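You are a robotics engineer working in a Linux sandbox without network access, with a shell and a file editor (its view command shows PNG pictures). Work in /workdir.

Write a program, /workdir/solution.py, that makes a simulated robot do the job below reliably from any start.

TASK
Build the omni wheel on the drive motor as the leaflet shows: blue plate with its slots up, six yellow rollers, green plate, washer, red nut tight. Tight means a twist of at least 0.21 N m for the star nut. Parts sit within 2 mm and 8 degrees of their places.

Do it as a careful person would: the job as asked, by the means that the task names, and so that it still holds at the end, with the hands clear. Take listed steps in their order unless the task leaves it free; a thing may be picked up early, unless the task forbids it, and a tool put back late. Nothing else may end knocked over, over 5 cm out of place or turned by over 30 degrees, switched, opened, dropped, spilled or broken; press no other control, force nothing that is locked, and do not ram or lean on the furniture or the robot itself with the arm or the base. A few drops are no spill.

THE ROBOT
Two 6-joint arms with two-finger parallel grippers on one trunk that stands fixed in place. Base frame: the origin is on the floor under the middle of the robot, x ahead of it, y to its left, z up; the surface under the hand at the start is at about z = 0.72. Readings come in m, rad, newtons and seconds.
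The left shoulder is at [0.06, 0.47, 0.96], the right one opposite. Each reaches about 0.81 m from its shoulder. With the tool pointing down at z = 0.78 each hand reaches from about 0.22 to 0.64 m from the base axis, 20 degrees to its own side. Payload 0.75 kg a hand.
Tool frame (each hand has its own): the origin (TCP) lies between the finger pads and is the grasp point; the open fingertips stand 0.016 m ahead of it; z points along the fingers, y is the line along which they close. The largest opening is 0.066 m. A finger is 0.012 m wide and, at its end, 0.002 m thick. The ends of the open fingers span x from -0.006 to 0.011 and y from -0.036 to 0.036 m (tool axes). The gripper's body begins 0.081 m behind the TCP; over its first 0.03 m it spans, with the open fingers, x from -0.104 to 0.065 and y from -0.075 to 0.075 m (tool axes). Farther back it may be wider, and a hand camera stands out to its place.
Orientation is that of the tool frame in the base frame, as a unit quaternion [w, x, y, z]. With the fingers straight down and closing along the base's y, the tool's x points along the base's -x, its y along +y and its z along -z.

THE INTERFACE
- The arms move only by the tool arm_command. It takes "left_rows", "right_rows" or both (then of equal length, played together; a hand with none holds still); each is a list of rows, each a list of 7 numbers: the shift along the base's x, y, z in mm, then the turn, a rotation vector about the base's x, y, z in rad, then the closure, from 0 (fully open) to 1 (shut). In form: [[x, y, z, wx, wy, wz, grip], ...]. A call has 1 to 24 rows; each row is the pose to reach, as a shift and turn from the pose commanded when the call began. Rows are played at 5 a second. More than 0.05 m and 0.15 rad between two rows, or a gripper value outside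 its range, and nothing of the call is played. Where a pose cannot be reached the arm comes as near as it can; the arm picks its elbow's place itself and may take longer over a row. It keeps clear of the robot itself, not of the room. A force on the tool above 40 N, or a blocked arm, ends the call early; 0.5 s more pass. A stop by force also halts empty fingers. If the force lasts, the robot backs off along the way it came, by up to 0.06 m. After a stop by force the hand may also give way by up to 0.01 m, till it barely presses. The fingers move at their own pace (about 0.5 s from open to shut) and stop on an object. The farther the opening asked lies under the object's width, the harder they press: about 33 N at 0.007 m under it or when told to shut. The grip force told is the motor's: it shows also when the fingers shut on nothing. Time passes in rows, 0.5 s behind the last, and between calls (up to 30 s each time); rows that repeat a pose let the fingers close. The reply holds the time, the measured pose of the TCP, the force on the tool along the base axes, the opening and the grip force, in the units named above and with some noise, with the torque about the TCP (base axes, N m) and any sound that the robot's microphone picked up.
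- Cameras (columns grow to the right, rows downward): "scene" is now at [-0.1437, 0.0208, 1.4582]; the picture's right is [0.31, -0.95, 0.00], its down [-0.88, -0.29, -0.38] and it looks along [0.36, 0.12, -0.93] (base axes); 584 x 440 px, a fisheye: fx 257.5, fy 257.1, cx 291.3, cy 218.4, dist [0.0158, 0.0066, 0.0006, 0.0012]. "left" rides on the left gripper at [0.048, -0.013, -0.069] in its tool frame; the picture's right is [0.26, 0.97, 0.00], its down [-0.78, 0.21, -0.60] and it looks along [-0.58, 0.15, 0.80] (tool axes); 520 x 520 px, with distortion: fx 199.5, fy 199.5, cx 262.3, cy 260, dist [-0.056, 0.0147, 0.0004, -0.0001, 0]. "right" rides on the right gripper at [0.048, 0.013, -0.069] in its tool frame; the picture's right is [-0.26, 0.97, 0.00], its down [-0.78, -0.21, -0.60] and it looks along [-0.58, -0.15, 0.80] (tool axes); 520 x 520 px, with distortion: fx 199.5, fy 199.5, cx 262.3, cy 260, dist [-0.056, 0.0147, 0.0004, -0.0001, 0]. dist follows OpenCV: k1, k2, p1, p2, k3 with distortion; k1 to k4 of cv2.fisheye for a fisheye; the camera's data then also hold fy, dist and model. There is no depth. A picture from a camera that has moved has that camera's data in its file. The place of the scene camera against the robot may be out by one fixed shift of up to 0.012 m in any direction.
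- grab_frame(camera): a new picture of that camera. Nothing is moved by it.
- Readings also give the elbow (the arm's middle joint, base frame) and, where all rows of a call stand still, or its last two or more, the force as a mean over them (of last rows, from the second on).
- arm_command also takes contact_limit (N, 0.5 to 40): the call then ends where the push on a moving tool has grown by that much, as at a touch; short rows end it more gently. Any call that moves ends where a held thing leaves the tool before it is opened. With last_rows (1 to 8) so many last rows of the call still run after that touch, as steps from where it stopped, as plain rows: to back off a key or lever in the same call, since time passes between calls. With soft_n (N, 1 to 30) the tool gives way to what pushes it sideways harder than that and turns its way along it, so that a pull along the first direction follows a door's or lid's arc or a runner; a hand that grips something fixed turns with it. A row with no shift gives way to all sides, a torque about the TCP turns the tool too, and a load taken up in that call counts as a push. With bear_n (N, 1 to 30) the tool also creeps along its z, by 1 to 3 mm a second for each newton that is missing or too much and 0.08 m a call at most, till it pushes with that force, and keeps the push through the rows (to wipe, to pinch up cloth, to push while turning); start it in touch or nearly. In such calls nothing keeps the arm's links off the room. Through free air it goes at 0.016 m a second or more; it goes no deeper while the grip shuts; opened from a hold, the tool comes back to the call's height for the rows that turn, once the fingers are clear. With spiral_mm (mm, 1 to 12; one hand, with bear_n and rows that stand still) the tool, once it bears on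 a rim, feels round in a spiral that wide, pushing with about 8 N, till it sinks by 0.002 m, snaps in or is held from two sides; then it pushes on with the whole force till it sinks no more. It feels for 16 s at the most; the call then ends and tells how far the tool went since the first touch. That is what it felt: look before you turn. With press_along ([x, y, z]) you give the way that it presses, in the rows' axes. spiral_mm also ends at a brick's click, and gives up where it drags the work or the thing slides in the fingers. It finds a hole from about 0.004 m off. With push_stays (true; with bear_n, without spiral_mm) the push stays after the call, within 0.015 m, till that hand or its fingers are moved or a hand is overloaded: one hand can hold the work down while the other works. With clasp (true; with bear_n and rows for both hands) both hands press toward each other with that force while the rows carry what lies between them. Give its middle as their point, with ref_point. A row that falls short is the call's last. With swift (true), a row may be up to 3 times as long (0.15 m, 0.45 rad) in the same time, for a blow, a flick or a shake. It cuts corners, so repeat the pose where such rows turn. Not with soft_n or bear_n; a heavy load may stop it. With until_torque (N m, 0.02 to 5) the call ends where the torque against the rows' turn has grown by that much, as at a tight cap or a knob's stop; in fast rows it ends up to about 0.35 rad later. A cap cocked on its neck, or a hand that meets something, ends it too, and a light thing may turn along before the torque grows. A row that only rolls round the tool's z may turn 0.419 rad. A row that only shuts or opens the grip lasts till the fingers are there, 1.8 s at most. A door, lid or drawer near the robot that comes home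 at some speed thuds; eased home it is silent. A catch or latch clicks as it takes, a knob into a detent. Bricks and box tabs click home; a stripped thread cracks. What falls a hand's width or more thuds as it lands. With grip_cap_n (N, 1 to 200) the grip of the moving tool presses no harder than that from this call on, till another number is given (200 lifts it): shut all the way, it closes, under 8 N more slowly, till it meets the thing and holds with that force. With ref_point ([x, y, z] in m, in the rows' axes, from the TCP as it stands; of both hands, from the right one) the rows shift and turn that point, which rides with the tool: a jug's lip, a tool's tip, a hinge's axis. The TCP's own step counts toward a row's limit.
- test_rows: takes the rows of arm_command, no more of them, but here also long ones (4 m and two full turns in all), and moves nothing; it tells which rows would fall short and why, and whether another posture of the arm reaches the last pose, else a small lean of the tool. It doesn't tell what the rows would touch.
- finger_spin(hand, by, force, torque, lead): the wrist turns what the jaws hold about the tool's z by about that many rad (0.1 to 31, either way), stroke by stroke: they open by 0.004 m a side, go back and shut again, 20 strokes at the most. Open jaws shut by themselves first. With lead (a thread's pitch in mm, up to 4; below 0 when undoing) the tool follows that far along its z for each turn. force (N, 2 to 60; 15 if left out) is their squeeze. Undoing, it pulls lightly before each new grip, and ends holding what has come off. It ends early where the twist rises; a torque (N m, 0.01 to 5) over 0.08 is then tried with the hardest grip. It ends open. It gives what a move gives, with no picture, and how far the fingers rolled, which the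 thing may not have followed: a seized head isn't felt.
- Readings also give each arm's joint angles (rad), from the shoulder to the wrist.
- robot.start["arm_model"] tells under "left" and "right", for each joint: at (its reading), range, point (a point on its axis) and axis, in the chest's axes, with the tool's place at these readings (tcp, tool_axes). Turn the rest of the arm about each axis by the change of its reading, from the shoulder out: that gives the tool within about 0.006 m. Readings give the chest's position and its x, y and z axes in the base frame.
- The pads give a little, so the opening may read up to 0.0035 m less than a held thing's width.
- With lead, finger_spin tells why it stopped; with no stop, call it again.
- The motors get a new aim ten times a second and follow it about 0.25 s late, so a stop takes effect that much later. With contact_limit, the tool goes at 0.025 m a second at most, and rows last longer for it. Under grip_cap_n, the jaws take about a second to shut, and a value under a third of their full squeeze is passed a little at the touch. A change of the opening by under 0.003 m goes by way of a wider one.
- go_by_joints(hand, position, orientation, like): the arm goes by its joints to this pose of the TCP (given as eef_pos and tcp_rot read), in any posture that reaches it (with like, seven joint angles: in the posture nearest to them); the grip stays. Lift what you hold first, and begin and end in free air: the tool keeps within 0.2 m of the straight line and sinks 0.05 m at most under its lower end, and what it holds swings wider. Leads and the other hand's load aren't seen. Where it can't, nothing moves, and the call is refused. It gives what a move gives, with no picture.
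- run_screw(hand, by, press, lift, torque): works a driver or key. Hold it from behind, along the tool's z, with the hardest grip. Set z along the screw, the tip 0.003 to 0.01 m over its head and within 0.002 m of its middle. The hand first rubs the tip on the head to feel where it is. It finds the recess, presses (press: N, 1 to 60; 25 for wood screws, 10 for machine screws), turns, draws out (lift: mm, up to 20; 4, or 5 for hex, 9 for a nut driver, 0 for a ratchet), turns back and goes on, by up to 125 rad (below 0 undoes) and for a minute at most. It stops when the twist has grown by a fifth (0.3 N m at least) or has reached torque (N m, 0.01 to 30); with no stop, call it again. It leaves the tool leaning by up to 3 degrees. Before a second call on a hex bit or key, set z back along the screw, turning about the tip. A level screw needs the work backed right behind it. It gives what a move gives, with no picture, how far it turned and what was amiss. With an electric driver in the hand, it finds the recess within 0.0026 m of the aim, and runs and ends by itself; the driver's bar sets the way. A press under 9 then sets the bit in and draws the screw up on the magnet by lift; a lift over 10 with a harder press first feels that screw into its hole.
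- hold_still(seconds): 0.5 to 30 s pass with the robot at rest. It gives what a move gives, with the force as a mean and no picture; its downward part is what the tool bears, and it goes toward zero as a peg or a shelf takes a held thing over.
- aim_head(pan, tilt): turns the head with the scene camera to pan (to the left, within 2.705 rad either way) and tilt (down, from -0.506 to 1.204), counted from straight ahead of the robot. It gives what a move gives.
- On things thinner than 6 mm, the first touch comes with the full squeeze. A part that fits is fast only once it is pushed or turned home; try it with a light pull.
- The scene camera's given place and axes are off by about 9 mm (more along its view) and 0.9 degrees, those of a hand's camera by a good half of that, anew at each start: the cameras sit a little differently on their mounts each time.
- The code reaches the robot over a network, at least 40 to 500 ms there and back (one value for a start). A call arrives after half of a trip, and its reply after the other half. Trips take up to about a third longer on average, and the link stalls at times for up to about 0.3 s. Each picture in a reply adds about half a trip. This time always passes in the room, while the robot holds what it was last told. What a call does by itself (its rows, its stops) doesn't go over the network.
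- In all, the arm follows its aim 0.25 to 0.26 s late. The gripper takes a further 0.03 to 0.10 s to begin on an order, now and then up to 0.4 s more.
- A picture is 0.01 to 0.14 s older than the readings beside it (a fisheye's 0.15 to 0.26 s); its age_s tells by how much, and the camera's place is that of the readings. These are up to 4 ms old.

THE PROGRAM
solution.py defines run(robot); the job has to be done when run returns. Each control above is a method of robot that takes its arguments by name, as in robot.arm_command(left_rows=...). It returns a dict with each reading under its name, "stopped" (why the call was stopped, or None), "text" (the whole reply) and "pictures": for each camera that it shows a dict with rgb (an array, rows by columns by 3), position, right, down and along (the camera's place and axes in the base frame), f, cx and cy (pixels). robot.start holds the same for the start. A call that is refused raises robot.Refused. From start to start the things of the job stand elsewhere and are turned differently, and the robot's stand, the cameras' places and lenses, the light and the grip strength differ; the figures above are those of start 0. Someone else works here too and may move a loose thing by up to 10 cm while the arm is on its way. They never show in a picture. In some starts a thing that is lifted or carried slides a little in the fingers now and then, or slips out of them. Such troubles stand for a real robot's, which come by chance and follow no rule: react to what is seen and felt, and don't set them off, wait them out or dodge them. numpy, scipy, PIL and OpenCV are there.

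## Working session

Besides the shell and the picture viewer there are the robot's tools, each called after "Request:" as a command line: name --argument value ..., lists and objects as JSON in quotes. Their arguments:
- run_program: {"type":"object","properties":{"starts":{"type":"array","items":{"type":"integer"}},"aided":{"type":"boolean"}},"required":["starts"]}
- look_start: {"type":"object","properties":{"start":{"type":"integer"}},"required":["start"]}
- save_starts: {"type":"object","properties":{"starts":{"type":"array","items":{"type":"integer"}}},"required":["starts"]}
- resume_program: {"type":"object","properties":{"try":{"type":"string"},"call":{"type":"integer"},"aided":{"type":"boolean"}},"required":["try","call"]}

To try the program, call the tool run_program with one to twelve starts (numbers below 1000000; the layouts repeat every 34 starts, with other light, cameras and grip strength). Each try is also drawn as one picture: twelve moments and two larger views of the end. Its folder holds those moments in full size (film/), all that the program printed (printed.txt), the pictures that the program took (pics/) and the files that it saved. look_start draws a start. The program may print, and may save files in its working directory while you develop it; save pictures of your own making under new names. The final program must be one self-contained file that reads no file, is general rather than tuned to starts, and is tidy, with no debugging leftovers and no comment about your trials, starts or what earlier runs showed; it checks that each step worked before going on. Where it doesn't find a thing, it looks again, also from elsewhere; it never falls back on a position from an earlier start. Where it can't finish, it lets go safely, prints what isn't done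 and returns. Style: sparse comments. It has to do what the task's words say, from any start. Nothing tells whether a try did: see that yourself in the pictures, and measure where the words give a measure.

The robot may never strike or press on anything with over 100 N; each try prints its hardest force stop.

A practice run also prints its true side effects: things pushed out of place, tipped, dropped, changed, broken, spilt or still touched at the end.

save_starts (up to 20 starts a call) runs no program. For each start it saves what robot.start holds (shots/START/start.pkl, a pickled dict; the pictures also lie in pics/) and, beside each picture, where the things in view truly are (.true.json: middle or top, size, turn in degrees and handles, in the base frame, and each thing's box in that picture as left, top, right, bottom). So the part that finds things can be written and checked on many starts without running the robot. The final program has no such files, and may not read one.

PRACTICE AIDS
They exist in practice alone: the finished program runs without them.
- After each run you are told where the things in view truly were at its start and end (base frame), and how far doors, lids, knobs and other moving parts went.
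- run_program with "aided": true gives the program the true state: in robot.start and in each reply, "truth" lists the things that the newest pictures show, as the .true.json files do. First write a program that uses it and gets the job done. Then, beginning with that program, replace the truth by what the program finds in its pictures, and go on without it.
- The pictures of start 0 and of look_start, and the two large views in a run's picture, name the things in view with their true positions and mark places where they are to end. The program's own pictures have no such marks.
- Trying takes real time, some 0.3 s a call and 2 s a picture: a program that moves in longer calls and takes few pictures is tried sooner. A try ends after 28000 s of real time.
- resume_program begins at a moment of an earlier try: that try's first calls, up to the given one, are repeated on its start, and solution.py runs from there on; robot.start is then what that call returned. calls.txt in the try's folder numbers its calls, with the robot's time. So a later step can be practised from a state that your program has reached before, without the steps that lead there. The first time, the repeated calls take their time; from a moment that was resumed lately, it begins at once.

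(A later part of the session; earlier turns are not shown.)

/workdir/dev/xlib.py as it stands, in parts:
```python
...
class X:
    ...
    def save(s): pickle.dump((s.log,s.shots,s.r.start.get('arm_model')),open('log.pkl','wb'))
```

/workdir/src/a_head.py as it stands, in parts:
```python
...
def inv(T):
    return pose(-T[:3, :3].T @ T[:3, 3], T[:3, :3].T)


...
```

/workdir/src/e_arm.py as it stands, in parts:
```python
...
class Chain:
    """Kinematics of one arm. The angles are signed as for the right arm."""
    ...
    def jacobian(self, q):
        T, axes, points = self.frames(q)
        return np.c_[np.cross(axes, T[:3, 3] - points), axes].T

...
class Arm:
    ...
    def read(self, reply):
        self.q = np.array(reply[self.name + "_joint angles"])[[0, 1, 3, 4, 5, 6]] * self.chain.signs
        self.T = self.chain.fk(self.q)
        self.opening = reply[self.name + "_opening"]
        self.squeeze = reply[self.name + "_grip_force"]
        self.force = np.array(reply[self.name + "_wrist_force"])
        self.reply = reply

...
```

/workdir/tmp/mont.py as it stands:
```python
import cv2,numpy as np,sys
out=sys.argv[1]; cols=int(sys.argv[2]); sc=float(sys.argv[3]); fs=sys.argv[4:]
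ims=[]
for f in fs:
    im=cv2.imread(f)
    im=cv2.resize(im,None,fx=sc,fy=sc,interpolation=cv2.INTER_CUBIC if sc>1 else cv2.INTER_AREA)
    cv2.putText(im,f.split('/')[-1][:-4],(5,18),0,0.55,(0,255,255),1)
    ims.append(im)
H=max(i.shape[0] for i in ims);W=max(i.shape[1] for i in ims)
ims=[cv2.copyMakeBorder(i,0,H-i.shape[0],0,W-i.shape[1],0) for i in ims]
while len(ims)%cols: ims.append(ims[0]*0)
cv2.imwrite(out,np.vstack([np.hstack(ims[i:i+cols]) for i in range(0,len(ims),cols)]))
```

```bash
cd /workdir && cat tmp/e.py && cat runs/007_start0/log.txt | head -50 && cat runs/007_start0/calls.txt | head -40 && ls runs/007_start0/pics | head -80
```

```text
def main(robot):
    T=truth(robot.start['truth']); A=Arm(robot,'right'); B=Arm(robot,'left'); ch=A.chain; rng=np.random.default_rng(1)
    az=lambda p: heading(p-ch.shoulder)
    def go(A,p,R,tag=None,cam=None):
        G=pose(p,R); q=A.chain.ik(G)
        if A.chain.ease(q)<-0.1: L('skip',tag,q); return
        A.swing(q)
        if tag: shot(robot,cam or A,tag); _SHOTS[-1]['TR']=arms[0].T.copy(); _SHOTS[-1]['TL']=arms[1].T.copy()
    arms=(A,B)
    for a in arms: a.jump(shifted(a.T,[0,0,0.02])); L(a.reply['clock'],a.reply['stopped'],(a.sent-a.q)*1e3)
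    robot.aim_head(pan=0,tilt=0.75)
    go(B,[0.30,0.2,1.0],facing(-np.pi/2,0.5)); go(A,[0.33,-0.09,0.93],facing(0))
    go(B,[0.31,0.08,0.96],facing(-np.pi/2,0.9))
    for yaw in(0,np.pi/2,-np.pi/2): go(A,[0.33,-0.09,0.93],facing(yaw),'grip',B)
    go(B,[0.30,0.3,1.0],facing(-0.3,0.5),'room'); go(B,[0.36,0.25,1.0],facing(0,0.7),'room'); go(B,[0.25,0.4,1.0],facing(-0.5,0))
    go(A,[0.36,-0.12,0.98],facing(0.2,0.7),'room'); go(A,[0.42,-0.25,0.9],facing(0.9,0.8),'room'); go(A,[0.42,-0.33,1.0],facing(1.2,0.8),'room')
    robot.grab_frame(camera='scene')
    P=np.array([0.43,-0.10,0.88]); go(A,P,facing(az(P),0.35)); q0=A.sent.copy()
    w=np.array([5,12,9,15,5,4])*1e-3; D=[]
    for mode in(0,1,2):
        x=q0.copy()
        for i in range(24):
            d=rng.choice([-1,1],6)*rng.uniform(0.5,5,6)*1e-3; x=x+d; aim=x+w*np.sign(d)
            A.send([[aim,aim],[aim,aim,x],[aim,aim,aim,aim,x]][mode]); D.append(np.r_[mode,A.reply['clock'],x,aim,A.q])
        A.send([q0+0.03]); A.send([q0,q0])
    np.save('D.npy',np.array(D))
0.9 None [  0.      -6.7327 -21.6728  -2.       3.4055  -0.    ]
1.8 None [  0.      -2.3911 -24.1487   2.       7.5398   0.    ]
1 0.9 s go_by_joints
2 1.8 s go_by_joints
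3 3.2 s aim_head
4 7.8 s arm_command
5 9.4 s arm_command
6 11.6 s arm_command
7 12.8 s arm_command
8 12.9 s grab_frame
9 17.0 s arm_command
10 17.1 s grab_frame
11 22.7 s arm_command
12 24.5 s arm_command
13 24.6 s grab_frame
14 28.9 s arm_command
15 29.0 s grab_frame
16 30.9 s arm_command
17 31.0 s grab_frame
18 34.1 s arm_command
19 38.7 s arm_command
20 38.8 s grab_frame
21 43.5 s arm_command
22 43.6 s grab_frame
23 45.7 s arm_command
24 45.8 s grab_frame
25 45.9 s grab_frame
26 49.0 s arm_command
27 50.0 s arm_command
28 51.0 s arm_command
29 52.0 s arm_command
30 53.1 s arm_command
31 54.1 s arm_command
32 55.1 s arm_command
33 56.1 s arm_command
34 57.1 s arm_command
35 58.1 s arm_command
36 59.1 s arm_command
37 60.1 s arm_command
38 61.2 s arm_command
39 62.2 s arm_command
40 63.2 s arm_command
000_left.json
000_left.png
000_right.json
000_right.png
000_scene.json
000_scene.png
009_left.json
009_left.png
012_left.json
012_left.png
016_left.json
016_left.png
019_left.json
019_left.png
021_left.json
021_left.png
025_right.json
025_right.png
028_right.json
028_right.png
030_right.json
030_right.png
031_scene.json
031_scene.png
```

View /workdir/start0/pics/000_scene.png

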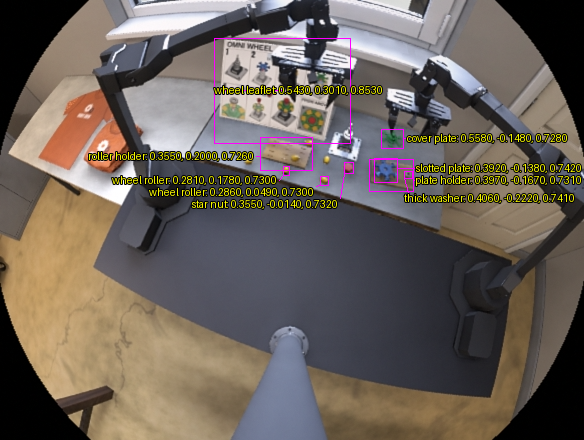

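```bash
cd /workdir && cat > tmp/t.py <<'E'
import numpy as np
np.set_printoptions(precision=1,suppress=True,linewidth=220)
D=np.load('runs/007_start0/D.npy')
x,aim,q=D[:,2:8],D[:,8:14],D[:,14:20]
print(q[0])
for i in range(len(D)):
    dq=(q[i]-q[i-1])*1e3
    print(int(D[i,0]),' | '.join('%5.1f %5.1f %5.1f'%((aim[i,j]-x[0,j])*1e3,(q[i,j]-x[0,j])*1e3,(aim[i,j]-q[i,j])*1e3) for j in range(6)))
E
python3 tmp/t.py
```

```text
[ 0.8  0.5  1.6  0.   0.7 -0. ]
0  -5.0   1.9  -6.9 |  12.0  15.4  -3.4 |   9.0  18.6  -9.6 |  15.0   7.6   7.4 |  -5.0  -9.5   4.5 |  -4.0  -0.3  -3.7
0  -7.0  -2.1  -4.9 | -16.0  15.4 -31.5 |  10.9  18.6  -7.8 |  17.5  17.6  -0.1 |   6.1   8.5  -2.4 |   6.3   3.7   2.6
0   4.8  -2.1   6.9 | -18.7  15.4 -34.2 |  15.8  18.6  -2.9 | -17.3 -13.4  -3.9 |  -7.7   1.5  -9.2 |   9.2   3.7   5.5
0   7.6  -2.1   9.7 | -19.8  14.4 -34.2 |  19.1  18.6   0.4 | -21.3 -13.4  -7.9 | -10.9  -2.5  -8.4 |  13.9   3.7  10.1
0  -3.2  -2.1  -1.1 | -23.1  10.4 -33.6 |  23.4  23.6  -0.2 |  11.9   3.6   8.3 |   0.8  -0.5   1.2 |   1.6   3.7  -2.1
0   8.0   1.9   6.1 |   5.0  14.4  -9.4 |  27.0  26.6   0.4 |  15.9  15.6   0.3 |   2.1   4.5  -2.4 |  13.7   3.7  10.0
0  -6.4  -0.1  -6.3 | -23.4   7.4 -30.8 |   6.4  26.6 -20.3 | -15.8 -18.4   2.6 |  -8.4  -9.5   1.1 |  17.1  18.7  -1.6
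0  -7.9  -2.1  -5.8 |   4.0  12.4  -8.5 |   2.2  16.6 -14.4 |  19.0  15.6   3.4 |   2.8   4.5  -1.7 |   6.4   8.7  -2.3
0  -8.5  -4.1  -4.4 |   7.5  15.4  -7.9 |  24.9  25.6  -0.8 | -15.2  -8.4  -6.8 |   7.2   9.5  -2.3 |  17.9  10.7   7.2
0 -12.7  -5.1  -7.6 | -17.3  15.4 -32.7 |  29.1  28.6   0.5 |  16.1  10.6   5.4 |   9.4  11.5  -2.1 |   8.0  10.7  -2.7
0 -13.2  -7.1  -6.2 |   8.4  17.4  -9.0 |  31.5  30.6   0.9 | -14.9 -15.4   0.5 |  12.8  18.5  -5.7 |   5.8   8.7  -3.0
0 -17.6 -12.1  -5.6 |  11.8  19.4  -7.7 |  35.6  40.6  -5.0 |  17.1  15.6   1.5 |  -0.2  -4.5   4.3 |   4.4   3.7   0.7
0  -6.8 -11.1   4.3 |  13.4  22.4  -9.0 |  13.7  30.6 -16.9 | -16.5 -15.4  -1.1 |  -1.2   2.5  -3.7 |   2.2   4.7  -2.5
0 -19.9 -12.1  -7.9 | -14.9  17.4 -32.3 |   9.9  25.6 -15.7 |  15.6  14.6   1.0 |  11.3  11.5  -0.2 |   0.0  -0.3   0.3
0 -21.9 -14.1  -7.8 | -16.8  14.4 -31.2 |   6.8  23.6 -16.8 | -19.3 -15.4  -3.9 |  -2.7  -2.5  -0.2 |  -4.0  -0.3  -3.8
0  -8.3 -14.1   5.8 |  10.0  15.4  -5.5 |  25.7  26.6  -0.9 |  13.4  17.6  -4.2 |  -4.2  -2.5  -1.7 |   5.1  -1.3   6.3
0  -4.3  -9.1   4.8 |  12.8  22.4  -9.6 |   6.5  18.6 -12.1 |  18.3  17.6   0.7 |   8.1  15.5  -7.4 |  -4.7  -1.3  -3.5
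0  -3.0  -7.1   4.1 |  15.1  24.4  -9.3 |  26.1  26.6  -0.6 | -16.0 -15.4  -0.6 |  10.4  13.5  -3.1 |   8.1   4.7   3.4
0 -14.8  -7.1  -7.8 |  17.4  26.4  -9.0 |  30.8  30.6   0.2 |  15.4   7.6   7.8 |  15.3  16.5  -1.2 |  12.1   8.7   3.3
0  -2.6  -7.1   4.4 |  -9.4  24.4 -33.8 |  31.4  30.6   0.7 |  18.1  15.6   2.5 |  20.2  23.5  -3.3 |   2.3   4.7  -2.5
0   1.9  -4.1   6.0 |  15.2  26.4 -11.2 |  33.2  30.6   2.6 | -16.9 -15.4  -1.5 |  21.9  27.5  -5.6 |  -2.1  -1.3  -0.8
0 -10.2  -4.1  -6.1 |  19.1  26.4  -7.3 |  14.6  32.6 -18.0 |  15.6  17.6  -2.0 |  24.1  25.5  -1.4 |   8.6  -0.3   8.9
0   2.1  -4.1   6.1 |  -8.9  22.4 -31.4 |  11.4  30.6 -19.2 | -18.7 -17.4  -1.3 |  10.3  15.5  -5.2 |  11.8  11.7   0.1
0  -8.8  -4.1  -4.7 | -13.8  17.4 -31.2 |   8.5  25.6 -17.2 |  15.2  12.6   2.6 |  23.2  23.5  -0.4 |   0.6   3.7  -3.2
1  12.8   9.9   2.9 | -15.1  19.4 -34.6 |  11.4  11.6  -0.3 | -20.4 -10.4 -10.0 |  -5.5   1.5  -7.0 |   8.1   6.7   1.4
1  13.5   9.9   3.6 |  10.2  19.4  -9.3 |  12.7  16.6  -3.9 | -23.3 -10.4 -12.9 |  -8.0   2.5 -10.5 |  -4.7   3.7  -8.4
1  -0.8   4.9  -5.7 |  14.9  19.4  -4.5 |  -5.9  14.6 -20.5 |   7.7  -1.4   9.1 | -10.1  -9.5  -0.6 |   4.2  -0.3   4.5
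1  11.0   4.9   6.1 |  15.8  22.4  -6.6 |  -9.7  11.6 -21.3 | -25.7 -13.4 -12.3 |   3.1   1.5   1.6 |  -4.4  -1.3  -3.2
1  -1.2   4.9  -6.1 |  -8.8  21.4 -30.2 |   9.2  11.6  -2.5 |   5.7  -8.4  14.1 |  -9.2  -2.5  -6.7 |  -7.0  -1.3  -5.7
1  13.0   6.9   6.1 |  16.0  24.4  -8.4 |  -9.7   7.6 -17.4 | -29.1 -22.4  -6.7 |   4.6   4.5   0.1 |  -9.0  -8.3  -0.8
1  17.5  11.9   5.5 | -10.4  24.4 -34.8 | -10.6   6.6 -17.3 | -33.8 -25.4  -8.4 |  -8.7  -9.5   0.8 | -10.0  -5.3  -4.8
1   4.1  11.9  -7.8 | -13.6  19.4 -33.1 |   8.0  11.6  -3.6 | -37.9 -27.4 -10.5 |   5.4   2.5   2.9 | -14.7 -14.3  -0.4
1   3.5  11.9  -8.4 |  11.2  19.4  -8.3 |  12.9  16.6  -3.8 |  -4.5 -17.4  12.9 |  10.1  13.5  -3.4 | -16.7 -12.3  -4.5
1  15.3  11.9   3.3 |  14.1  19.4  -5.3 |  -8.1  11.6 -19.8 | -37.2 -29.4  -7.8 |  12.6  15.5  -2.9 | -19.8 -14.3  -5.6
1   4.5  11.9  -7.4 |  16.4  24.4  -8.1 | -11.2   6.6 -17.8 | -40.5 -29.4 -11.1 |  14.2  11.5   2.7 |  -9.5 -10.3   0.7
1  15.3  11.9   3.4 |  17.1  24.4  -7.3 | -12.6   6.6 -19.2 |  -9.4 -25.4  16.0 |  -0.7   2.5  -3.2 |  -9.0 -14.3   5.2
1   4.6  11.9  -7.3 |  -7.7  24.4 -32.1 | -13.5   2.6 -16.1 | -41.1 -32.4  -8.7 |  -3.8  -0.5  -3.3 |  -4.9  -5.3   0.4
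1   0.7   8.9  -8.2 |  -8.8  24.4 -33.2 | -17.6  -0.4 -17.2 | -45.4 -36.4  -9.0 |  -5.1  -0.5  -4.6 |  -1.6  -1.3  -0.3
1  -2.1   6.9  -9.0 | -11.4  24.4 -35.9 |   3.3   0.6   2.7 | -46.8 -34.4 -12.4 |  -9.1  -2.5  -6.6 | -11.3  -7.3  -4.1
1   9.2   6.9   2.2 |  15.3  24.4  -9.2 | -16.9   0.6 -17.5 | -13.5 -25.4  11.9 |   3.6  -2.5   6.1 | -12.0  -8.3  -3.7
1  13.3   6.9   6.4 |  19.9  24.4  -4.5 |   4.6   9.6  -5.0 | -44.7 -32.4 -12.4 |  -8.9   1.5 -10.4 |  -1.5  -8.3   6.7
1   1.9   6.9  -5.0 |  22.0  28.4  -6.4 |   7.6   9.6  -2.1 | -47.2 -34.4 -12.8 |  -9.9  -7.5  -2.4 |   3.3   1.7   1.6
1  -2.8   4.9  -7.8 |  26.2  33.4  -7.3 |  12.5  13.6  -1.2 | -15.8 -34.4  18.6 |   2.7  -4.5   7.2 |  -6.9  -0.3  -6.6
1  -5.5   2.9  -8.4 |  29.5  38.4  -8.9 |  14.7  14.6   0.1 | -50.7 -39.4 -11.3 |   5.0   1.5   3.5 |  -8.8  -5.3  -3.5
1  -7.3   1.9  -9.2 |  34.3  43.4  -9.1 |  -8.1   9.6 -17.8 | -54.1 -41.4 -12.7 |  -6.7   1.5  -8.2 | -12.5  -8.3  -4.2
1   5.0   1.9   3.1 |   8.2  43.4 -35.2 |  14.8  13.6   1.1 | -55.4 -43.4 -12.0 |   6.5   8.5  -2.0 |  -3.8  -8.3   4.5
1   8.8   2.9   5.9 |   3.8  38.4 -34.6 |  15.5  16.6  -1.1 | -59.0 -52.4  -6.6 |   9.0   9.5  -0.5 |  -1.4  -5.3   3.9
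1  10.5   4.9   5.5 |  30.1  38.4  -8.4 |  -5.4  14.6 -20.0 | -60.2 -52.4  -7.8 |  -2.7   4.5  -7.2 |   1.0  -5.3   6.2
2  -3.3   2.9  -6.2 | -18.3  14.4 -32.8 | -12.8   6.6 -19.4 |  11.7  -3.4  15.1 |  -4.9  -0.5  -4.4 |   8.1   8.7  -0.6
2  10.5   6.9   3.5 |   8.7  15.4  -6.8 |   7.6  13.6  -6.0 |  16.4   7.6   8.8 |   9.4   9.5  -0.1 |  -1.4   1.7  -3.1
2  -3.4   1.9  -5.4 | -17.2  15.4 -32.7 | -12.5   6.6 -19.2 |  19.4   3.6  15.8 |  -5.2   2.5  -7.8 |  -1.9  -1.3  -0.7
2   8.3   4.9   3.4 | -22.1  12.4 -34.5 |   7.2   9.6  -2.5 |  23.1   5.6  17.5 | -10.1  -9.5  -0.6 |  -5.8  -0.3  -5.6
2  10.1   4.9   5.1 |   5.3  14.4  -9.2 |  11.3  13.6  -2.4 |  27.6  12.6  15.0 |   4.5   2.5   2.0 |   6.7   1.7   5.0
2  14.6   8.9   5.7 | -21.1  14.4 -35.6 |  -8.4   7.6 -16.0 |  -3.0   8.6 -11.6 |   6.3   1.5   4.8 |  -5.3  -1.3  -4.0
2   1.7   6.9  -5.2 | -23.3   9.4 -32.7 |  14.1  16.6  -2.6 |  -4.4   3.6  -8.1 |   9.3   9.5  -0.2 |  -9.3  -8.3  -1.0
2  -2.4   2.9  -5.3 |   4.3  12.4  -8.2 |  16.5  20.6  -4.2 |  26.2  14.6  11.6 |  10.6   4.5   6.1 | -13.2 -12.3  -0.9
2  -6.2   1.9  -8.2 | -21.8   9.4 -31.3 |  17.4  23.6  -6.3 |  -6.0   7.6 -13.6 |  12.5   8.5   4.0 | -16.9 -15.3  -1.6
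2 -10.7  -4.1  -6.7 | -25.6   7.4 -33.1 |  19.7  23.6  -3.9 |  26.7  15.6  11.1 |  -0.1   1.5  -1.6 |  -4.5  -8.3   3.8
2 -13.2  -5.1  -8.1 | -28.8   3.4 -32.3 |  -1.1  18.6 -19.7 |  -5.7   7.6 -13.3 |  -3.7   1.5  -5.2 |  -2.5  -0.3  -2.2
2  -1.2  -5.1   3.9 |  -0.1   9.4  -9.5 |  -5.9  11.6 -17.5 |  29.3  17.6  11.7 |  -4.4  -4.5   0.1 | -14.7 -14.3  -0.4
2   2.3  -4.1   6.4 |   3.7  12.4  -8.8 |  15.2  16.6  -1.5 |  33.3  21.6  11.7 |  -7.1  -0.5  -6.6 |  -5.2  -7.3   2.1
2   3.6  -4.1   7.7 | -24.5  10.4 -35.0 |  17.0  18.6  -1.6 |  36.7  29.6   7.1 |   5.0   2.5   2.5 |  -3.7  -7.3   3.5
2  -7.2  -4.1  -3.1 | -25.4   9.4 -34.9 |  -5.2   7.6 -12.9 |   3.9  10.6  -6.7 |  -6.1   1.5  -7.6 | -14.6 -14.3  -0.3
2   5.3  -2.1   7.3 |   3.0   9.4  -6.5 |  15.0  21.6  -6.6 |   1.1  14.6 -13.5 | -10.8  -5.5  -5.3 | -16.1 -14.3  -1.9
2   7.4  -0.1   7.5 |   5.9  14.4  -8.5 |  -5.1  14.6 -19.8 |  -3.3   5.6  -8.9 |   3.8  -0.5   4.3 |  -4.8 -12.3   7.5
2  -7.1  -2.1  -5.1 |   7.6  19.4 -11.8 |  17.8  16.6   1.2 |  29.0  15.6  13.4 |   6.6   4.5   2.1 |  -3.5  -8.3   4.8
2   4.3  -2.1   6.4 |   9.7  19.4  -9.7 |  20.0  20.6  -0.6 |  -2.6   7.6 -10.2 |  -4.1  -0.5  -3.6 |   0.5  -3.3   3.7
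2  -7.7  -2.1  -5.7 |  10.6  19.4  -8.8 |  23.4  23.6  -0.2 |  -4.8   8.6 -13.4 |  -7.1   2.5  -9.6 | -12.1 -10.3  -1.8
2   5.4   2.9   2.5 |  13.4  22.4  -9.1 |   4.8  21.6 -16.9 |  26.2  14.6  11.6 | -10.0  -5.5  -4.5 |   0.3   1.7  -1.5
2  -8.5  -4.1  -4.4 | -11.9  19.4 -31.3 |   3.4  20.6 -17.3 |  -5.6   3.6  -9.2 |   3.3   1.5   1.8 | -12.0  -5.3  -6.7
2 -11.0  -4.1  -6.9 | -15.0  19.4 -34.4 |  25.5  23.6   1.9 |  25.9  12.6  13.3 |  -9.5  -4.5  -5.0 |  -3.1  -5.3   2.2
2 -13.6  -5.1  -8.6 |  10.9  19.4  -8.6 |   4.4  21.6 -17.2 |  28.1  17.6  10.5 | -10.5  -0.5 -10.0 |  -0.2  -5.3   5.1
```

```bash
cd /workdir && cat > tmp/t.py <<'E'
exec(open('dev/lib.py').read())
np.set_printoptions(precision=2,suppress=True,linewidth=220)
for s in (0,12):
    D=np.load(f'runs/007_start{s}/D.npy'); sh,model=pickle.load(open(f'runs/007_start{s}/log.pkl','rb'))
    ch=Chain(model['right'],np.array([0,0,0.96]))
    x,aim,q=D[:,2:8],D[:,8:14],D[:,14:20]
    d=np.diff(x,axis=0,prepend=x[:1]); dq=np.diff(q,axis=0,prepend=q[:1]); ok0=np.arange(len(D))%24>0
    R=np.full(q.shape,np.nan)
    for j in range(6):
        ok=ok0&(dq[:,j]*np.sign(d[:,j])>1.5e-3)
        A=np.c_[np.ones(len(D)),np.sign(d[:,j])]; y=(aim-q)[:,j]*1e3
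        c=np.linalg.lstsq(A[ok],y[ok],rcond=None)[0]; R[ok,j]=(y-A@c)[ok]
        print(j,ok.sum(),c,np.nanstd(R[:,j]).round(2))
    C=np.zeros((6,6))
    for a in range(6):
        for b in range(6):
            ok=~np.isnan(R[:,a]+R[:,b]); C[a,b]=np.corrcoef(R[ok,a],R[ok,b])[0,1]
    print(C)
    Ji=np.linalg.inv(ch.jacobian(q[0]))
    for nm,S in(('rot',Ji[:,3:]@Ji[:,3:].T),('pos',Ji[:,:3]@Ji[:,:3].T)):
        sd=np.sqrt(np.diag(S)); print(nm,sd); print(S/np.outer(sd,sd))
    print(q[0])
E
python3 tmp/t.py
```

```text
0 31 [-0.5   5.73] 1.41
1 40 [-20.7   11.93] 1.24
2 53 [-9.68  7.8 ] 2.31
3 59 [0.22 7.85] 5.15
4 51 [-1.88  1.54] 3.34
5 44 [-0.14  2.47] 2.51
[[ 1.    0.04 -0.18 -0.28 -0.09  0.59]
 [ 0.04  1.   -0.47 -0.28  0.29 -0.35]
 [-0.18 -0.47  1.    0.12 -0.34  0.12]
 [-0.28 -0.28  0.12  1.   -0.14  0.  ]
 [-0.09  0.29 -0.34 -0.14  1.    0.04]
 [ 0.59 -0.35  0.12  0.    0.04  1.  ]]
rot [0.44 0.45 1.02 1.69 1.57 1.94]
[[ 1.   -0.01  0.   -1.   -0.01  0.86]
 [-0.01  1.   -1.   -0.    1.    0.  ]
 [ 0.   -1.    1.    0.01 -1.   -0.01]
 [-1.   -0.    0.01  1.   -0.01 -0.86]
 [-0.01  1.   -1.   -0.01  1.    0.01]
 [ 0.86  0.   -0.01 -0.86  0.01  1.  ]]
pos [2.2  3.32 5.16 1.09 3.39 2.88]
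[[ 1.    0.   -0.   -1.   -0.01  1.  ]
 [ 0.    1.   -0.76 -0.01  0.18  0.01]
 [-0.   -0.76  1.    0.04 -0.77 -0.02]
 [-1.   -0.01  0.04  1.   -0.04 -1.  ]
 [-0.01  0.18 -0.77 -0.04  1.    0.02]
 [ 1.    0.01 -0.02 -1.    0.02  1.  ]]
[ 0.78  0.47  1.58  0.02  0.74 -0.  ]
0 37 [1.3  5.06] 1.71
1 38 [-21.39  11.57] 2.76
2 45 [-8.37  6.29] 3.76
3 59 [0.28 7.1 ] 6.1
4 58 [-2.27  2.04] 3.33
5 47 [1.81 2.78] 3.66
[[ 1.   -0.05 -0.27 -0.33  0.17  0.5 ]
 [-0.05  1.   -0.71  0.09  0.21  0.15]
 [-0.27 -0.71  1.   -0.12 -0.37 -0.17]
 [-0.33  0.09 -0.12  1.    0.09 -0.42]
 [ 0.17  0.21 -0.37  0.09  1.    0.02]
 [ 0.5   0.15 -0.17 -0.42  0.02  1.  ]]
rot [0.44 0.45 1.02 1.68 1.57 1.92]
[[ 1.   -0.01  0.   -1.   -0.01  0.85]
 [-0.01  1.   -1.   -0.    1.    0.  ]
 [ 0.   -1.    1.    0.02 -1.   -0.01]
 [-1.   -0.    0.02  1.   -0.01 -0.85]
 [-0.01  1.   -1.   -0.01  1.    0.01]
 [ 0.85  0.   -0.01 -0.85  0.01  1.  ]]
pos [2.2  3.32 5.15 1.04 3.39 2.84]
[[ 1.    0.    0.   -1.   -0.01  1.  ]
 [ 0.    1.   -0.76 -0.01  0.18  0.01]
 [ 0.   -0.76  1.    0.05 -0.77 -0.02]
 [-1.   -0.01  0.05  1.   -0.05 -1.  ]
 [-0.01  0.18 -0.77 -0.05  1.    0.02]
 [ 1.    0.01 -0.02 -1.    0.02  1.  ]]
[ 0.78  0.47  1.59  0.02  0.75 -0.01]
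```

```bash
cd /workdir && cat > tmp/t.py <<'E'
exec(open('dev/lib.py').read())
np.set_printoptions(precision=2,suppress=True,linewidth=220)
for s in (0,12):
    D=np.load(f'runs/007_start{s}/D.npy'); sh,model=pickle.load(open(f'runs/007_start{s}/log.pkl','rb'))
    ch=Chain(model['right'],np.array([0,0,0.96]))
    x,aim,q=D[:,2:8],D[:,8:14],D[:,14:20]
    d=np.diff(x,axis=0,prepend=x[:1]); dq=np.diff(q,axis=0,prepend=q[:1]); ok0=np.arange(len(D))%24>0
    sg=np.sign(d)
    RR=np.full(q.shape,np.nan)
    for j in range(6):
        ok=ok0&(dq[:,j]*np.sign(d[:,j])>1.5e-3)
        A=np.c_[np.ones(len(D)),sg,(D[:,0]==0)*sg[:,j],(D[:,0]==1)*sg[:,j]]; y=(aim-q)[:,j]*1e3
        c=np.linalg.lstsq(A[ok],y[ok],rcond=None)[0]; r=(y-A@c)[ok]; RR[ok,j]=r
        print(j,ok.sum(),c,np.sqrt((r**2).sum()/(ok.sum()-9)).round(2))
    for j in range(6):
        a,b=RR[1:,j],RR[:-1,j]; ok=~np.isnan(a+b); print('ac',j,np.corrcoef(a[ok],b[ok])[0,1].round(2),end=' ')
    print()
    np.save(f'tmp/RR{s}.npy',RR)
a,b=np.load('tmp/RR0.npy'),np.load('tmp/RR12.npy')
for j in range(6):
    ok=~np.isnan(a[:,j]+b[:,j]); print('between starts',j,np.corrcoef(a[ok,j],b[ok,j])[0,1].round(2))
E
python3 tmp/t.py; cat runs/004_start0/printed.txt | head -120
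```

```text
0 31 [-0.53  5.15  0.17 -0.06 -0.1   0.41  0.19  0.17  1.7 ] 1.32
1 40 [-20.76  -0.46  12.04  -0.32  -0.24  -0.14   0.01  -0.28   0.6 ] 1.06
2 53 [-9.53 -0.31 -0.31  7.33  0.42  0.38  0.44  0.29  0.7 ] 2.35
3 59 [ 0.79  0.13 -0.47 -0.13 11.45  0.04 -0.52 -9.58 -0.18] 2.85
4 51 [-1.59 -0.94  0.46 -0.36  0.74  2.9  -0.22 -3.92 -0.54] 3.1
5 44 [-0.22  0.01  0.21  0.54  0.35  0.59  2.33 -0.13  0.99] 2.53
ac 0 0.2 ac 1 0.07 ac 2 0.26 ac 3 0.16 ac 4 0.1 ac 5 0.05 
0 37 [ 1.27  4.79  0.42 -0.07 -0.53  0.16  0.46 -0.23  0.76] 1.73
1 38 [-21.25   0.18  10.76  -0.13   1.12  -0.63  -0.34   1.45   0.26] 2.77
2 45 [-7.78  0.29 -1.06  6.61  0.56  0.25  1.36 -0.69 -0.34] 3.84
3 59 [ 0.95  0.3   0.57  0.23 10.27 -0.43 -0.24 -9.58  1.09] 3.6
4 58 [-2.28 -0.57  1.23 -0.25  0.5   2.24 -0.02 -2.01  0.79] 3.08
5 47 [ 2.18  0.94 -0.71 -0.22  0.56  0.11  2.94 -0.98  0.27] 3.81
ac 0 -0.05 ac 1 0.12 ac 2 0.5 ac 3 0.09 ac 4 0.32 ac 5 0.5 
between starts 0 -0.18
between starts 1 0.28
between starts 2 -0.06
between starts 3 0.17
between starts 4 -0.11
between starts 5 -0.0
arr t 2.0 cmd [ 0.44 -0.1   0.88] err mm [-2.5 -0.3  3.2] deg [0.27 1.01 0.04] F [-1.4, 0.0, 1.8] T [-0.04, 0.02, -0.01] o 0.0658 0.0
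hold t 4.6 cmd [ 0.44 -0.1   0.88] err mm [-2.5  0.1  2.7] deg [0.35 1.05 0.17] F [-0.8, -0.2, 2.0] T [-0.05, 0.05, -0.02] o 0.0658 0.1
hold t 7.2 cmd [ 0.44 -0.1   0.88] err mm [-2.5  0.   2.3] deg [0.37 1.06 0.06] F [-0.9, -1.3, 1.8] T [-0.05, 0.04, -0.06] o 0.0658 0.0
hold t 9.8 cmd [ 0.44 -0.1   0.88] err mm [-2.4 -0.5  1.8] deg [0.37 1.06 0.06] F [-1.1, -0.7, 1.0] T [-0.04, 0.04, -0.03] o 0.0658 0.1
r 2 [-2.5  1.3 -0.5] [-7.3 -0.2 -1. ] [1.08 0.98 0.03] [0.768, 0.483, 0.0, 1.536, 0.028, 0.791, -0.019]
r 4 [-0.9  1.5 -1.5] [-6.8  1.2 -0.4] [1.08 0.98 0.03] [0.768, 0.49, 0.0, 1.527, 0.028, 0.792, -0.019]
r 6 [ 0.8  1.4 -1.4] [-7.2  0.8  0.1] [1.12 1.08 0.04] [0.768, 0.494, 0.0, 1.518, 0.028, 0.798, -0.019]
r 8 [ 2.9  1.2 -1.6] [-7.3  0.1  0.3] [1.12 1.08 0.04] [0.768, 0.501, 0.0, 1.506, 0.028, 0.803, -0.019]
r 10 [ 5.1  1.4 -0.8] [-7.  -0.6  0.2] [1.18 0.93 0.05] [0.768, 0.508, 0.0, 1.496, 0.028, 0.806, -0.019]
r 12 [ 6.9  1.2 -1.7] [-7.6  0.   0.6] [1.16 0.94 0.15] [0.768, 0.515, 0.0, 1.487, 0.028, 0.81, -0.021]
r 10 [ 7.2  1.2 -1.7] [-0.6 -0.5  0.4] [1.16 0.94 0.15] [0.768, 0.515, 0.0, 1.485, 0.028, 0.808, -0.019]
r 8 [ 7.   1.3 -2.6] [4.9 0.2 0.8] [1.14 0.83 0.04] [0.766, 0.515, 0.0, 1.489, 0.028, 0.805, -0.019]
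r 6 [ 4.2  1.4 -6. ] [ 6.9  0.3 -0.7] [1.06 1.23 0.03] [0.768, 0.515, 0.0, 1.499, 0.028, 0.801, -0.019]
r 4 [ 1.8  1.2 -9.1] [ 8.1  0.2 -0.8] [0.96 1.65 0.08] [0.766, 0.515, 0.0, 1.511, 0.028, 0.798, -0.019]
r 2 [-0.2  1.5 -8.7] [ 8.3  0.3 -0.6] [0.96 1.65 0.08] [0.766, 0.508, 0.0, 1.52, 0.028, 0.792, -0.019]
r 0 [-2.   1.2 -8.5] [ 7.6  0.4 -0.8] [0.96 1.65 0.08] [0.766, 0.503, 0.0, 1.529, 0.028, 0.789, -0.019]
r -2 [-4.2  1.1 -8.8] [ 8.1  0.7 -1. ] [0.96 1.65 0.08] [0.766, 0.496, 0.0, 1.541, 0.028, 0.784, -0.019]
r -4 [-6.   1.2 -9.3] [ 7.9 -0.4 -1.7] [0.96 1.65 0.08] [0.766, 0.49, 0.0, 1.552, 0.028, 0.778, -0.019]
r -6 [-7.7  1.2 -8.7] [ 8.7  0.2 -2.3] [ 1.09  1.6  -0.01] [0.766, 0.485, 0.0, 1.56, 0.028, 0.775, -0.019]
r -8 [-9.9  1.  -8.7] [ 7.9 -0.2 -2.1] [ 1.09  1.6  -0.01] [0.766, 0.478, 0.0, 1.571, 0.028, 0.771, -0.021]
r -10 [-12.    1.3  -8.7] [ 7.5  0.7 -2.7] [ 1.09  1.6  -0.01] [0.766, 0.473, 0.0, 1.581, 0.028, 0.768, -0.021]
r -6 [-11.8   1.3  -7.5] [-3.   0.5 -1.9] [ 1.09  1.6  -0.01] [0.766, 0.471, 0.0, 1.578, 0.028, 0.773, -0.021]
r -3 [-8.1  1.2 -3.1] [-5.2  0.6 -0.7] [1.01 1.12 0.02] [0.766, 0.471, 0.0, 1.564, 0.028, 0.778, -0.021]
r 0 [-5.3  1.  -0.8] [-7.4  0.8  0. ] [1.18 0.93 0.05] [0.766, 0.475, 0.0, 1.55, 0.028, 0.784, -0.021]
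t 2 [-4.8  1.1 -1.4] [-7.3 -0.5  0.8] [1.18 0.93 0.05] [0.766, 0.478, 0.0, 1.548, 0.028, 0.784, -0.021]
t 4 [-4.6  1.  -1.1] [-6.4 -0.4  0.1] [ 1.1   0.97 -0.07] [0.766, 0.478, 0.0, 1.546, 0.028, 0.785, -0.019]
t 6 [-4.4  2.5 -0.7] [-5.2 -0.5  1.3] [ 1.1   0.97 -0.07] [0.77, 0.478, 0.0, 1.545, 0.024, 0.787, -0.014]
t 8 [-4.3  4.5 -0.6] [-6.9 -0.5  1.2] [1.08 0.98 0.03] [0.775, 0.478, 0.0, 1.545, 0.023, 0.787, -0.009]
t 10 [-4.   7.2 -0.7] [-3.7 -1.1  0.9] [1.08 0.98 0.03] [0.78, 0.478, 0.0, 1.545, 0.019, 0.787, -0.002]
t 12 [-4.2  8.4 -0.7] [-3.3 -1.2  1.4] [ 1.1   0.97 -0.07] [0.784, 0.478, 0.0, 1.543, 0.017, 0.787, 0.003]
t 10 [-4.   8.5 -0.6] [-3.1 -0.3  1.6] [ 1.05  0.86 -0.08] [0.784, 0.478, 0.0, 1.543, 0.017, 0.785, 0.003]
t 8 [-3.9  8.6 -0.7] [-2.3 -0.2  0.7] [ 1.05  0.86 -0.08] [0.784, 0.478, 0.0, 1.543, 0.017, 0.785, 0.003]
t 6 [-4.   8.8 -0.6] [-3.3  0.2  1.3] [1.08 0.83 0.4 ] [0.784, 0.478, 0.0, 1.543, 0.021, 0.785, -0.002]
t 4 [-3.6  7.1 -0.5] [-3.6  0.3 -0.4] [0.99 0.87 0.28] [0.78, 0.478, 0.0, 1.543, 0.023, 0.785, -0.009]
t 2 [-3.7  5.  -0.6] [-3.   0.8  0.8] [0.99 0.87 0.28] [0.775, 0.478, 0.0, 1.543, 0.024, 0.785, -0.014]
t 0 [-3.7  3.1 -0.6] [-2.9  1.   0.4] [0.99 0.87 0.28] [0.771, 0.48, 0.0, 1.543, 0.026, 0.785, -0.019]
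t -2 [-3.6  1.6 -0.6] [-4.2 -0.3  0.1] [0.99 0.87 0.28] [0.768, 0.48, 0.0, 1.543, 0.03, 0.785, -0.024]
t -4 [-3.3 -0.2 -0.8] [-4.5  0.   1.1] [0.99 0.87 0.28] [0.763, 0.48, 0.0, 1.543, 0.031, 0.785, -0.028]
t -6 [-3.5 -1.9 -0.6] [-4.2  0.5  0.4] [1.05 0.72 0.29] [0.759, 0.48, 0.0, 1.543, 0.033, 0.785, -0.033]
t -8 [-3.3 -4.9 -0.4] [-2.7  0.8 -1. ] [1.05 0.72 0.29] [0.754, 0.48, 0.0, 1.543, 0.037, 0.785, -0.042]
t -10 [-3.4 -6.7 -0.6] [-5.   1.2  0. ] [1.12 0.84 0.15] [0.749, 0.48, 0.0, 1.541, 0.038, 0.785, -0.045]
t -6 [-3.4 -6.6 -0.5] [-1.3  0.3  0.3] [1.12 0.84 0.15] [0.749, 0.48, 0.0, 1.541, 0.038, 0.785, -0.045]
t -3 [-3.4 -6.1 -0.7] [-3.3  0.5  0.8] [ 1.16  0.82 -0.06] [0.752, 0.48, 0.0, 1.541, 0.035, 0.785, -0.037]
t 0 [-3.1 -2.3 -0.5] [-2.5 -0.5  0.1] [ 1.16  0.82 -0.06] [0.759, 0.48, 0.0, 1.541, 0.031, 0.785, -0.028]
z 2 [-3.6 -2.3 -0.7] [-2.6 -1.1 -0.2] [ 1.14  1.07 -0.07] [0.759, 0.48, 0.0, 1.541, 0.031, 0.789, -0.028]
z 4 [-5.2 -2.2 -1.2] [-4.  -0.1 -0.6] [1.15 1.45 0.  ] [0.759, 0.48, 0.0, 1.541, 0.031, 0.798, -0.028]
z 6 [-5.1 -2.1 -1. ] [-2.3  0.  -0.8] [1.15 1.45 0.  ] [0.759, 0.48, 0.0, 1.539, 0.031, 0.798, -0.028]
z 8 [-5.7 -2.1 -0.5] [-3.1 -0.6 -2. ] [ 1.13  1.71 -0.  ] [0.759, 0.48, 0.0, 1.538, 0.03, 0.806, -0.026]
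z 10 [-5.5 -2.2  0.4] [-3.3  0.7 -2.1] [ 1.13  1.71 -0.  ] [0.759, 0.48, 0.0, 1.534, 0.03, 0.81, -0.026]
z 12 [-6.1 -2.1  0.5] [-1.3 -0.2 -3.1] [ 1.16  2.08 -0.04] [0.759, 0.48, 0.0, 1.532, 0.03, 0.817, -0.026]
z 10 [-5.8 -1.8  1.3] [-1.8  0.4 -2. ] [ 1.12  1.98 -0.05] [0.759, 0.48, 0.0, 1.531, 0.03, 0.817, -0.026]
z 8 [-4.7 -2.   1.7] [ 0.6 -0.3 -1.6] [1.19 1.56 0.01] [0.759, 0.48, 0.0, 1.531, 0.03, 0.81, -0.026]
z 6 [-3.1 -2.   2.3] [ 2.3  0.6 -1.2] [1.17 1.2  0.  ] [0.761, 0.48, 0.0, 1.531, 0.03, 0.805, -0.026]
z 4 [-2.2 -1.8  2.5] [2.1 0.  0.7] [ 1.05  0.86 -0.08] [0.761, 0.48, 0.0, 1.531, 0.03, 0.798, -0.026]
z 2 [-1.6 -1.8  2.7] [-0.   0.1  1.2] [ 1.01  0.76 -0.09] [0.761, 0.48, 0.0, 1.531, 0.03, 0.794, -0.026]
z 0 [-0.8 -1.8  2.9] [ 2.1 -0.   2.7] [ 1.08  0.34 -0.03] [0.761, 0.48, 0.0, 1.531, 0.03, 0.789, -0.026]
z -2 [-0.3 -1.8  2.5] [ 0.7 -1.   1.8] [ 1.    0.13 -0.05] [0.761, 0.48, 0.0, 1.532, 0.03, 0.784, -0.026]
z -4 [ 0.3 -1.8  0.2] [ 0.5 -1.1  2.3] [ 1.    0.13 -0.05] [0.761, 0.483, 0.0, 1.534, 0.03, 0.777, -0.026]
z -6 [ 0.7 -1.9 -1.9] [1.1 0.  2.8] [ 1.    0.13 -0.05] [0.761, 0.489, 0.0, 1.534, 0.03, 0.773, -0.026]
z -8 [-0.2 -1.9 -3.5] [ 0.  -0.6  2. ] [ 1.04  0.24 -0.04] [0.761, 0.489, 0.0, 1.539, 0.03, 0.768, -0.026]
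z -10 [-0.  -1.6 -5.7] [ 1.  -0.3  1. ] [ 1.04  0.24 -0.04] [0.761, 0.492, 0.0, 1.541, 0.03, 0.763, -0.026]
z -6 [-1.3 -1.7 -6.4] [0.1 0.1 1.2] [ 1.07  0.61 -0.08] [0.761, 0.492, 0.0, 1.543, 0.03, 0.768, -0.026]
z -3 [-2.5 -1.5 -6.8] [ 0.9 -0.3 -0.6] [ 1.05  0.86 -0.08] [0.761, 0.492, 0.0, 1.543, 0.03, 0.773, -0.026]
z 0 [-3.9 -1.4 -7.4] [ 1.8 -0.8 -2. ] [ 1.02  1.39 -0.13] [0.761, 0.492, 0.0, 1.543, 0.03, 0.782, -0.026]
82.83438348770142
{'stopped': None, 'text': 'right hand would fall short: row 1 (row 1: the arm is stretched; short by 0.131 m and 0.0 rad; no clear posture reaches the last pose from here)', 'right hand would fall short': 'row 1 (row 1: the arm is stretched; short by 0.131 m and 0.0 rad; no clear posture reaches the last pose from here)', 'pictures': {}}
{'stopped': None, 'text': 'every row is in reach', 'every row is in reach': '', 'pictures': {}}
clock: 60.4
left_eef_pos: [0.2694, 0.1077, 1.0804]
left_tcp_rot: [-0.003, 0.002, 1.0, 0.01]
left_wrist_force: [-0.2, 0.0, -0.3]
left_mean force: [-0.16, 0.59, 0.06]
left_ft_torque: [-0.03, 0.03, -0.05]
left_opening: 0.0659
left_grip_force: 0.1
left_joint angles: [1.049, 0.227, 0.0, 1.206, -0.003, 1.73, 1.045]
left_elbow: [0.122, 0.3618, 1.2405]
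right_eef_pos: [0.4381, -0.1036, 0.8728]
right_tcp_rot: [0.147, -0.37, 0.915, 0.07]
right_wrist_force: [1.0, 0.0, -0.7]
right_mean force: [0.65, 0.37, -1.42]
right_ft_torque: [0.01, -0.02, 0.02]
right_opening: 0.0658
right_grip_force: 0.0
right_joint angles: [0.761, 0.492, 0.0, 1.543, 0.03, 0.782, -0.026]
right_elbow: [0.2021, -0.3369, 1.199]
chest position: [-0.0001, 0.0, 0.96]
chest axes: [[1.0, 0.0, 0.0], [0.0, 1.0, 0.0], [0.0, 0.0, 1.0]]
head pan, tilt: [0.318, 1.182]
dict_keys([])
```

```bash
cd /workdir && python3 tmp/mont.py tmp/a.png 3 1.0 runs/007_start0/pics/{019_left,021_left,025_right,028_right,030_right,031_scene}.png; python3 tmp/mont.py tmp/b.png 3 1.0 runs/007_start12/pics/{019_left,021_left,025_right,028_right,030_right,031_scene}.png
```

```text
(no output)
```

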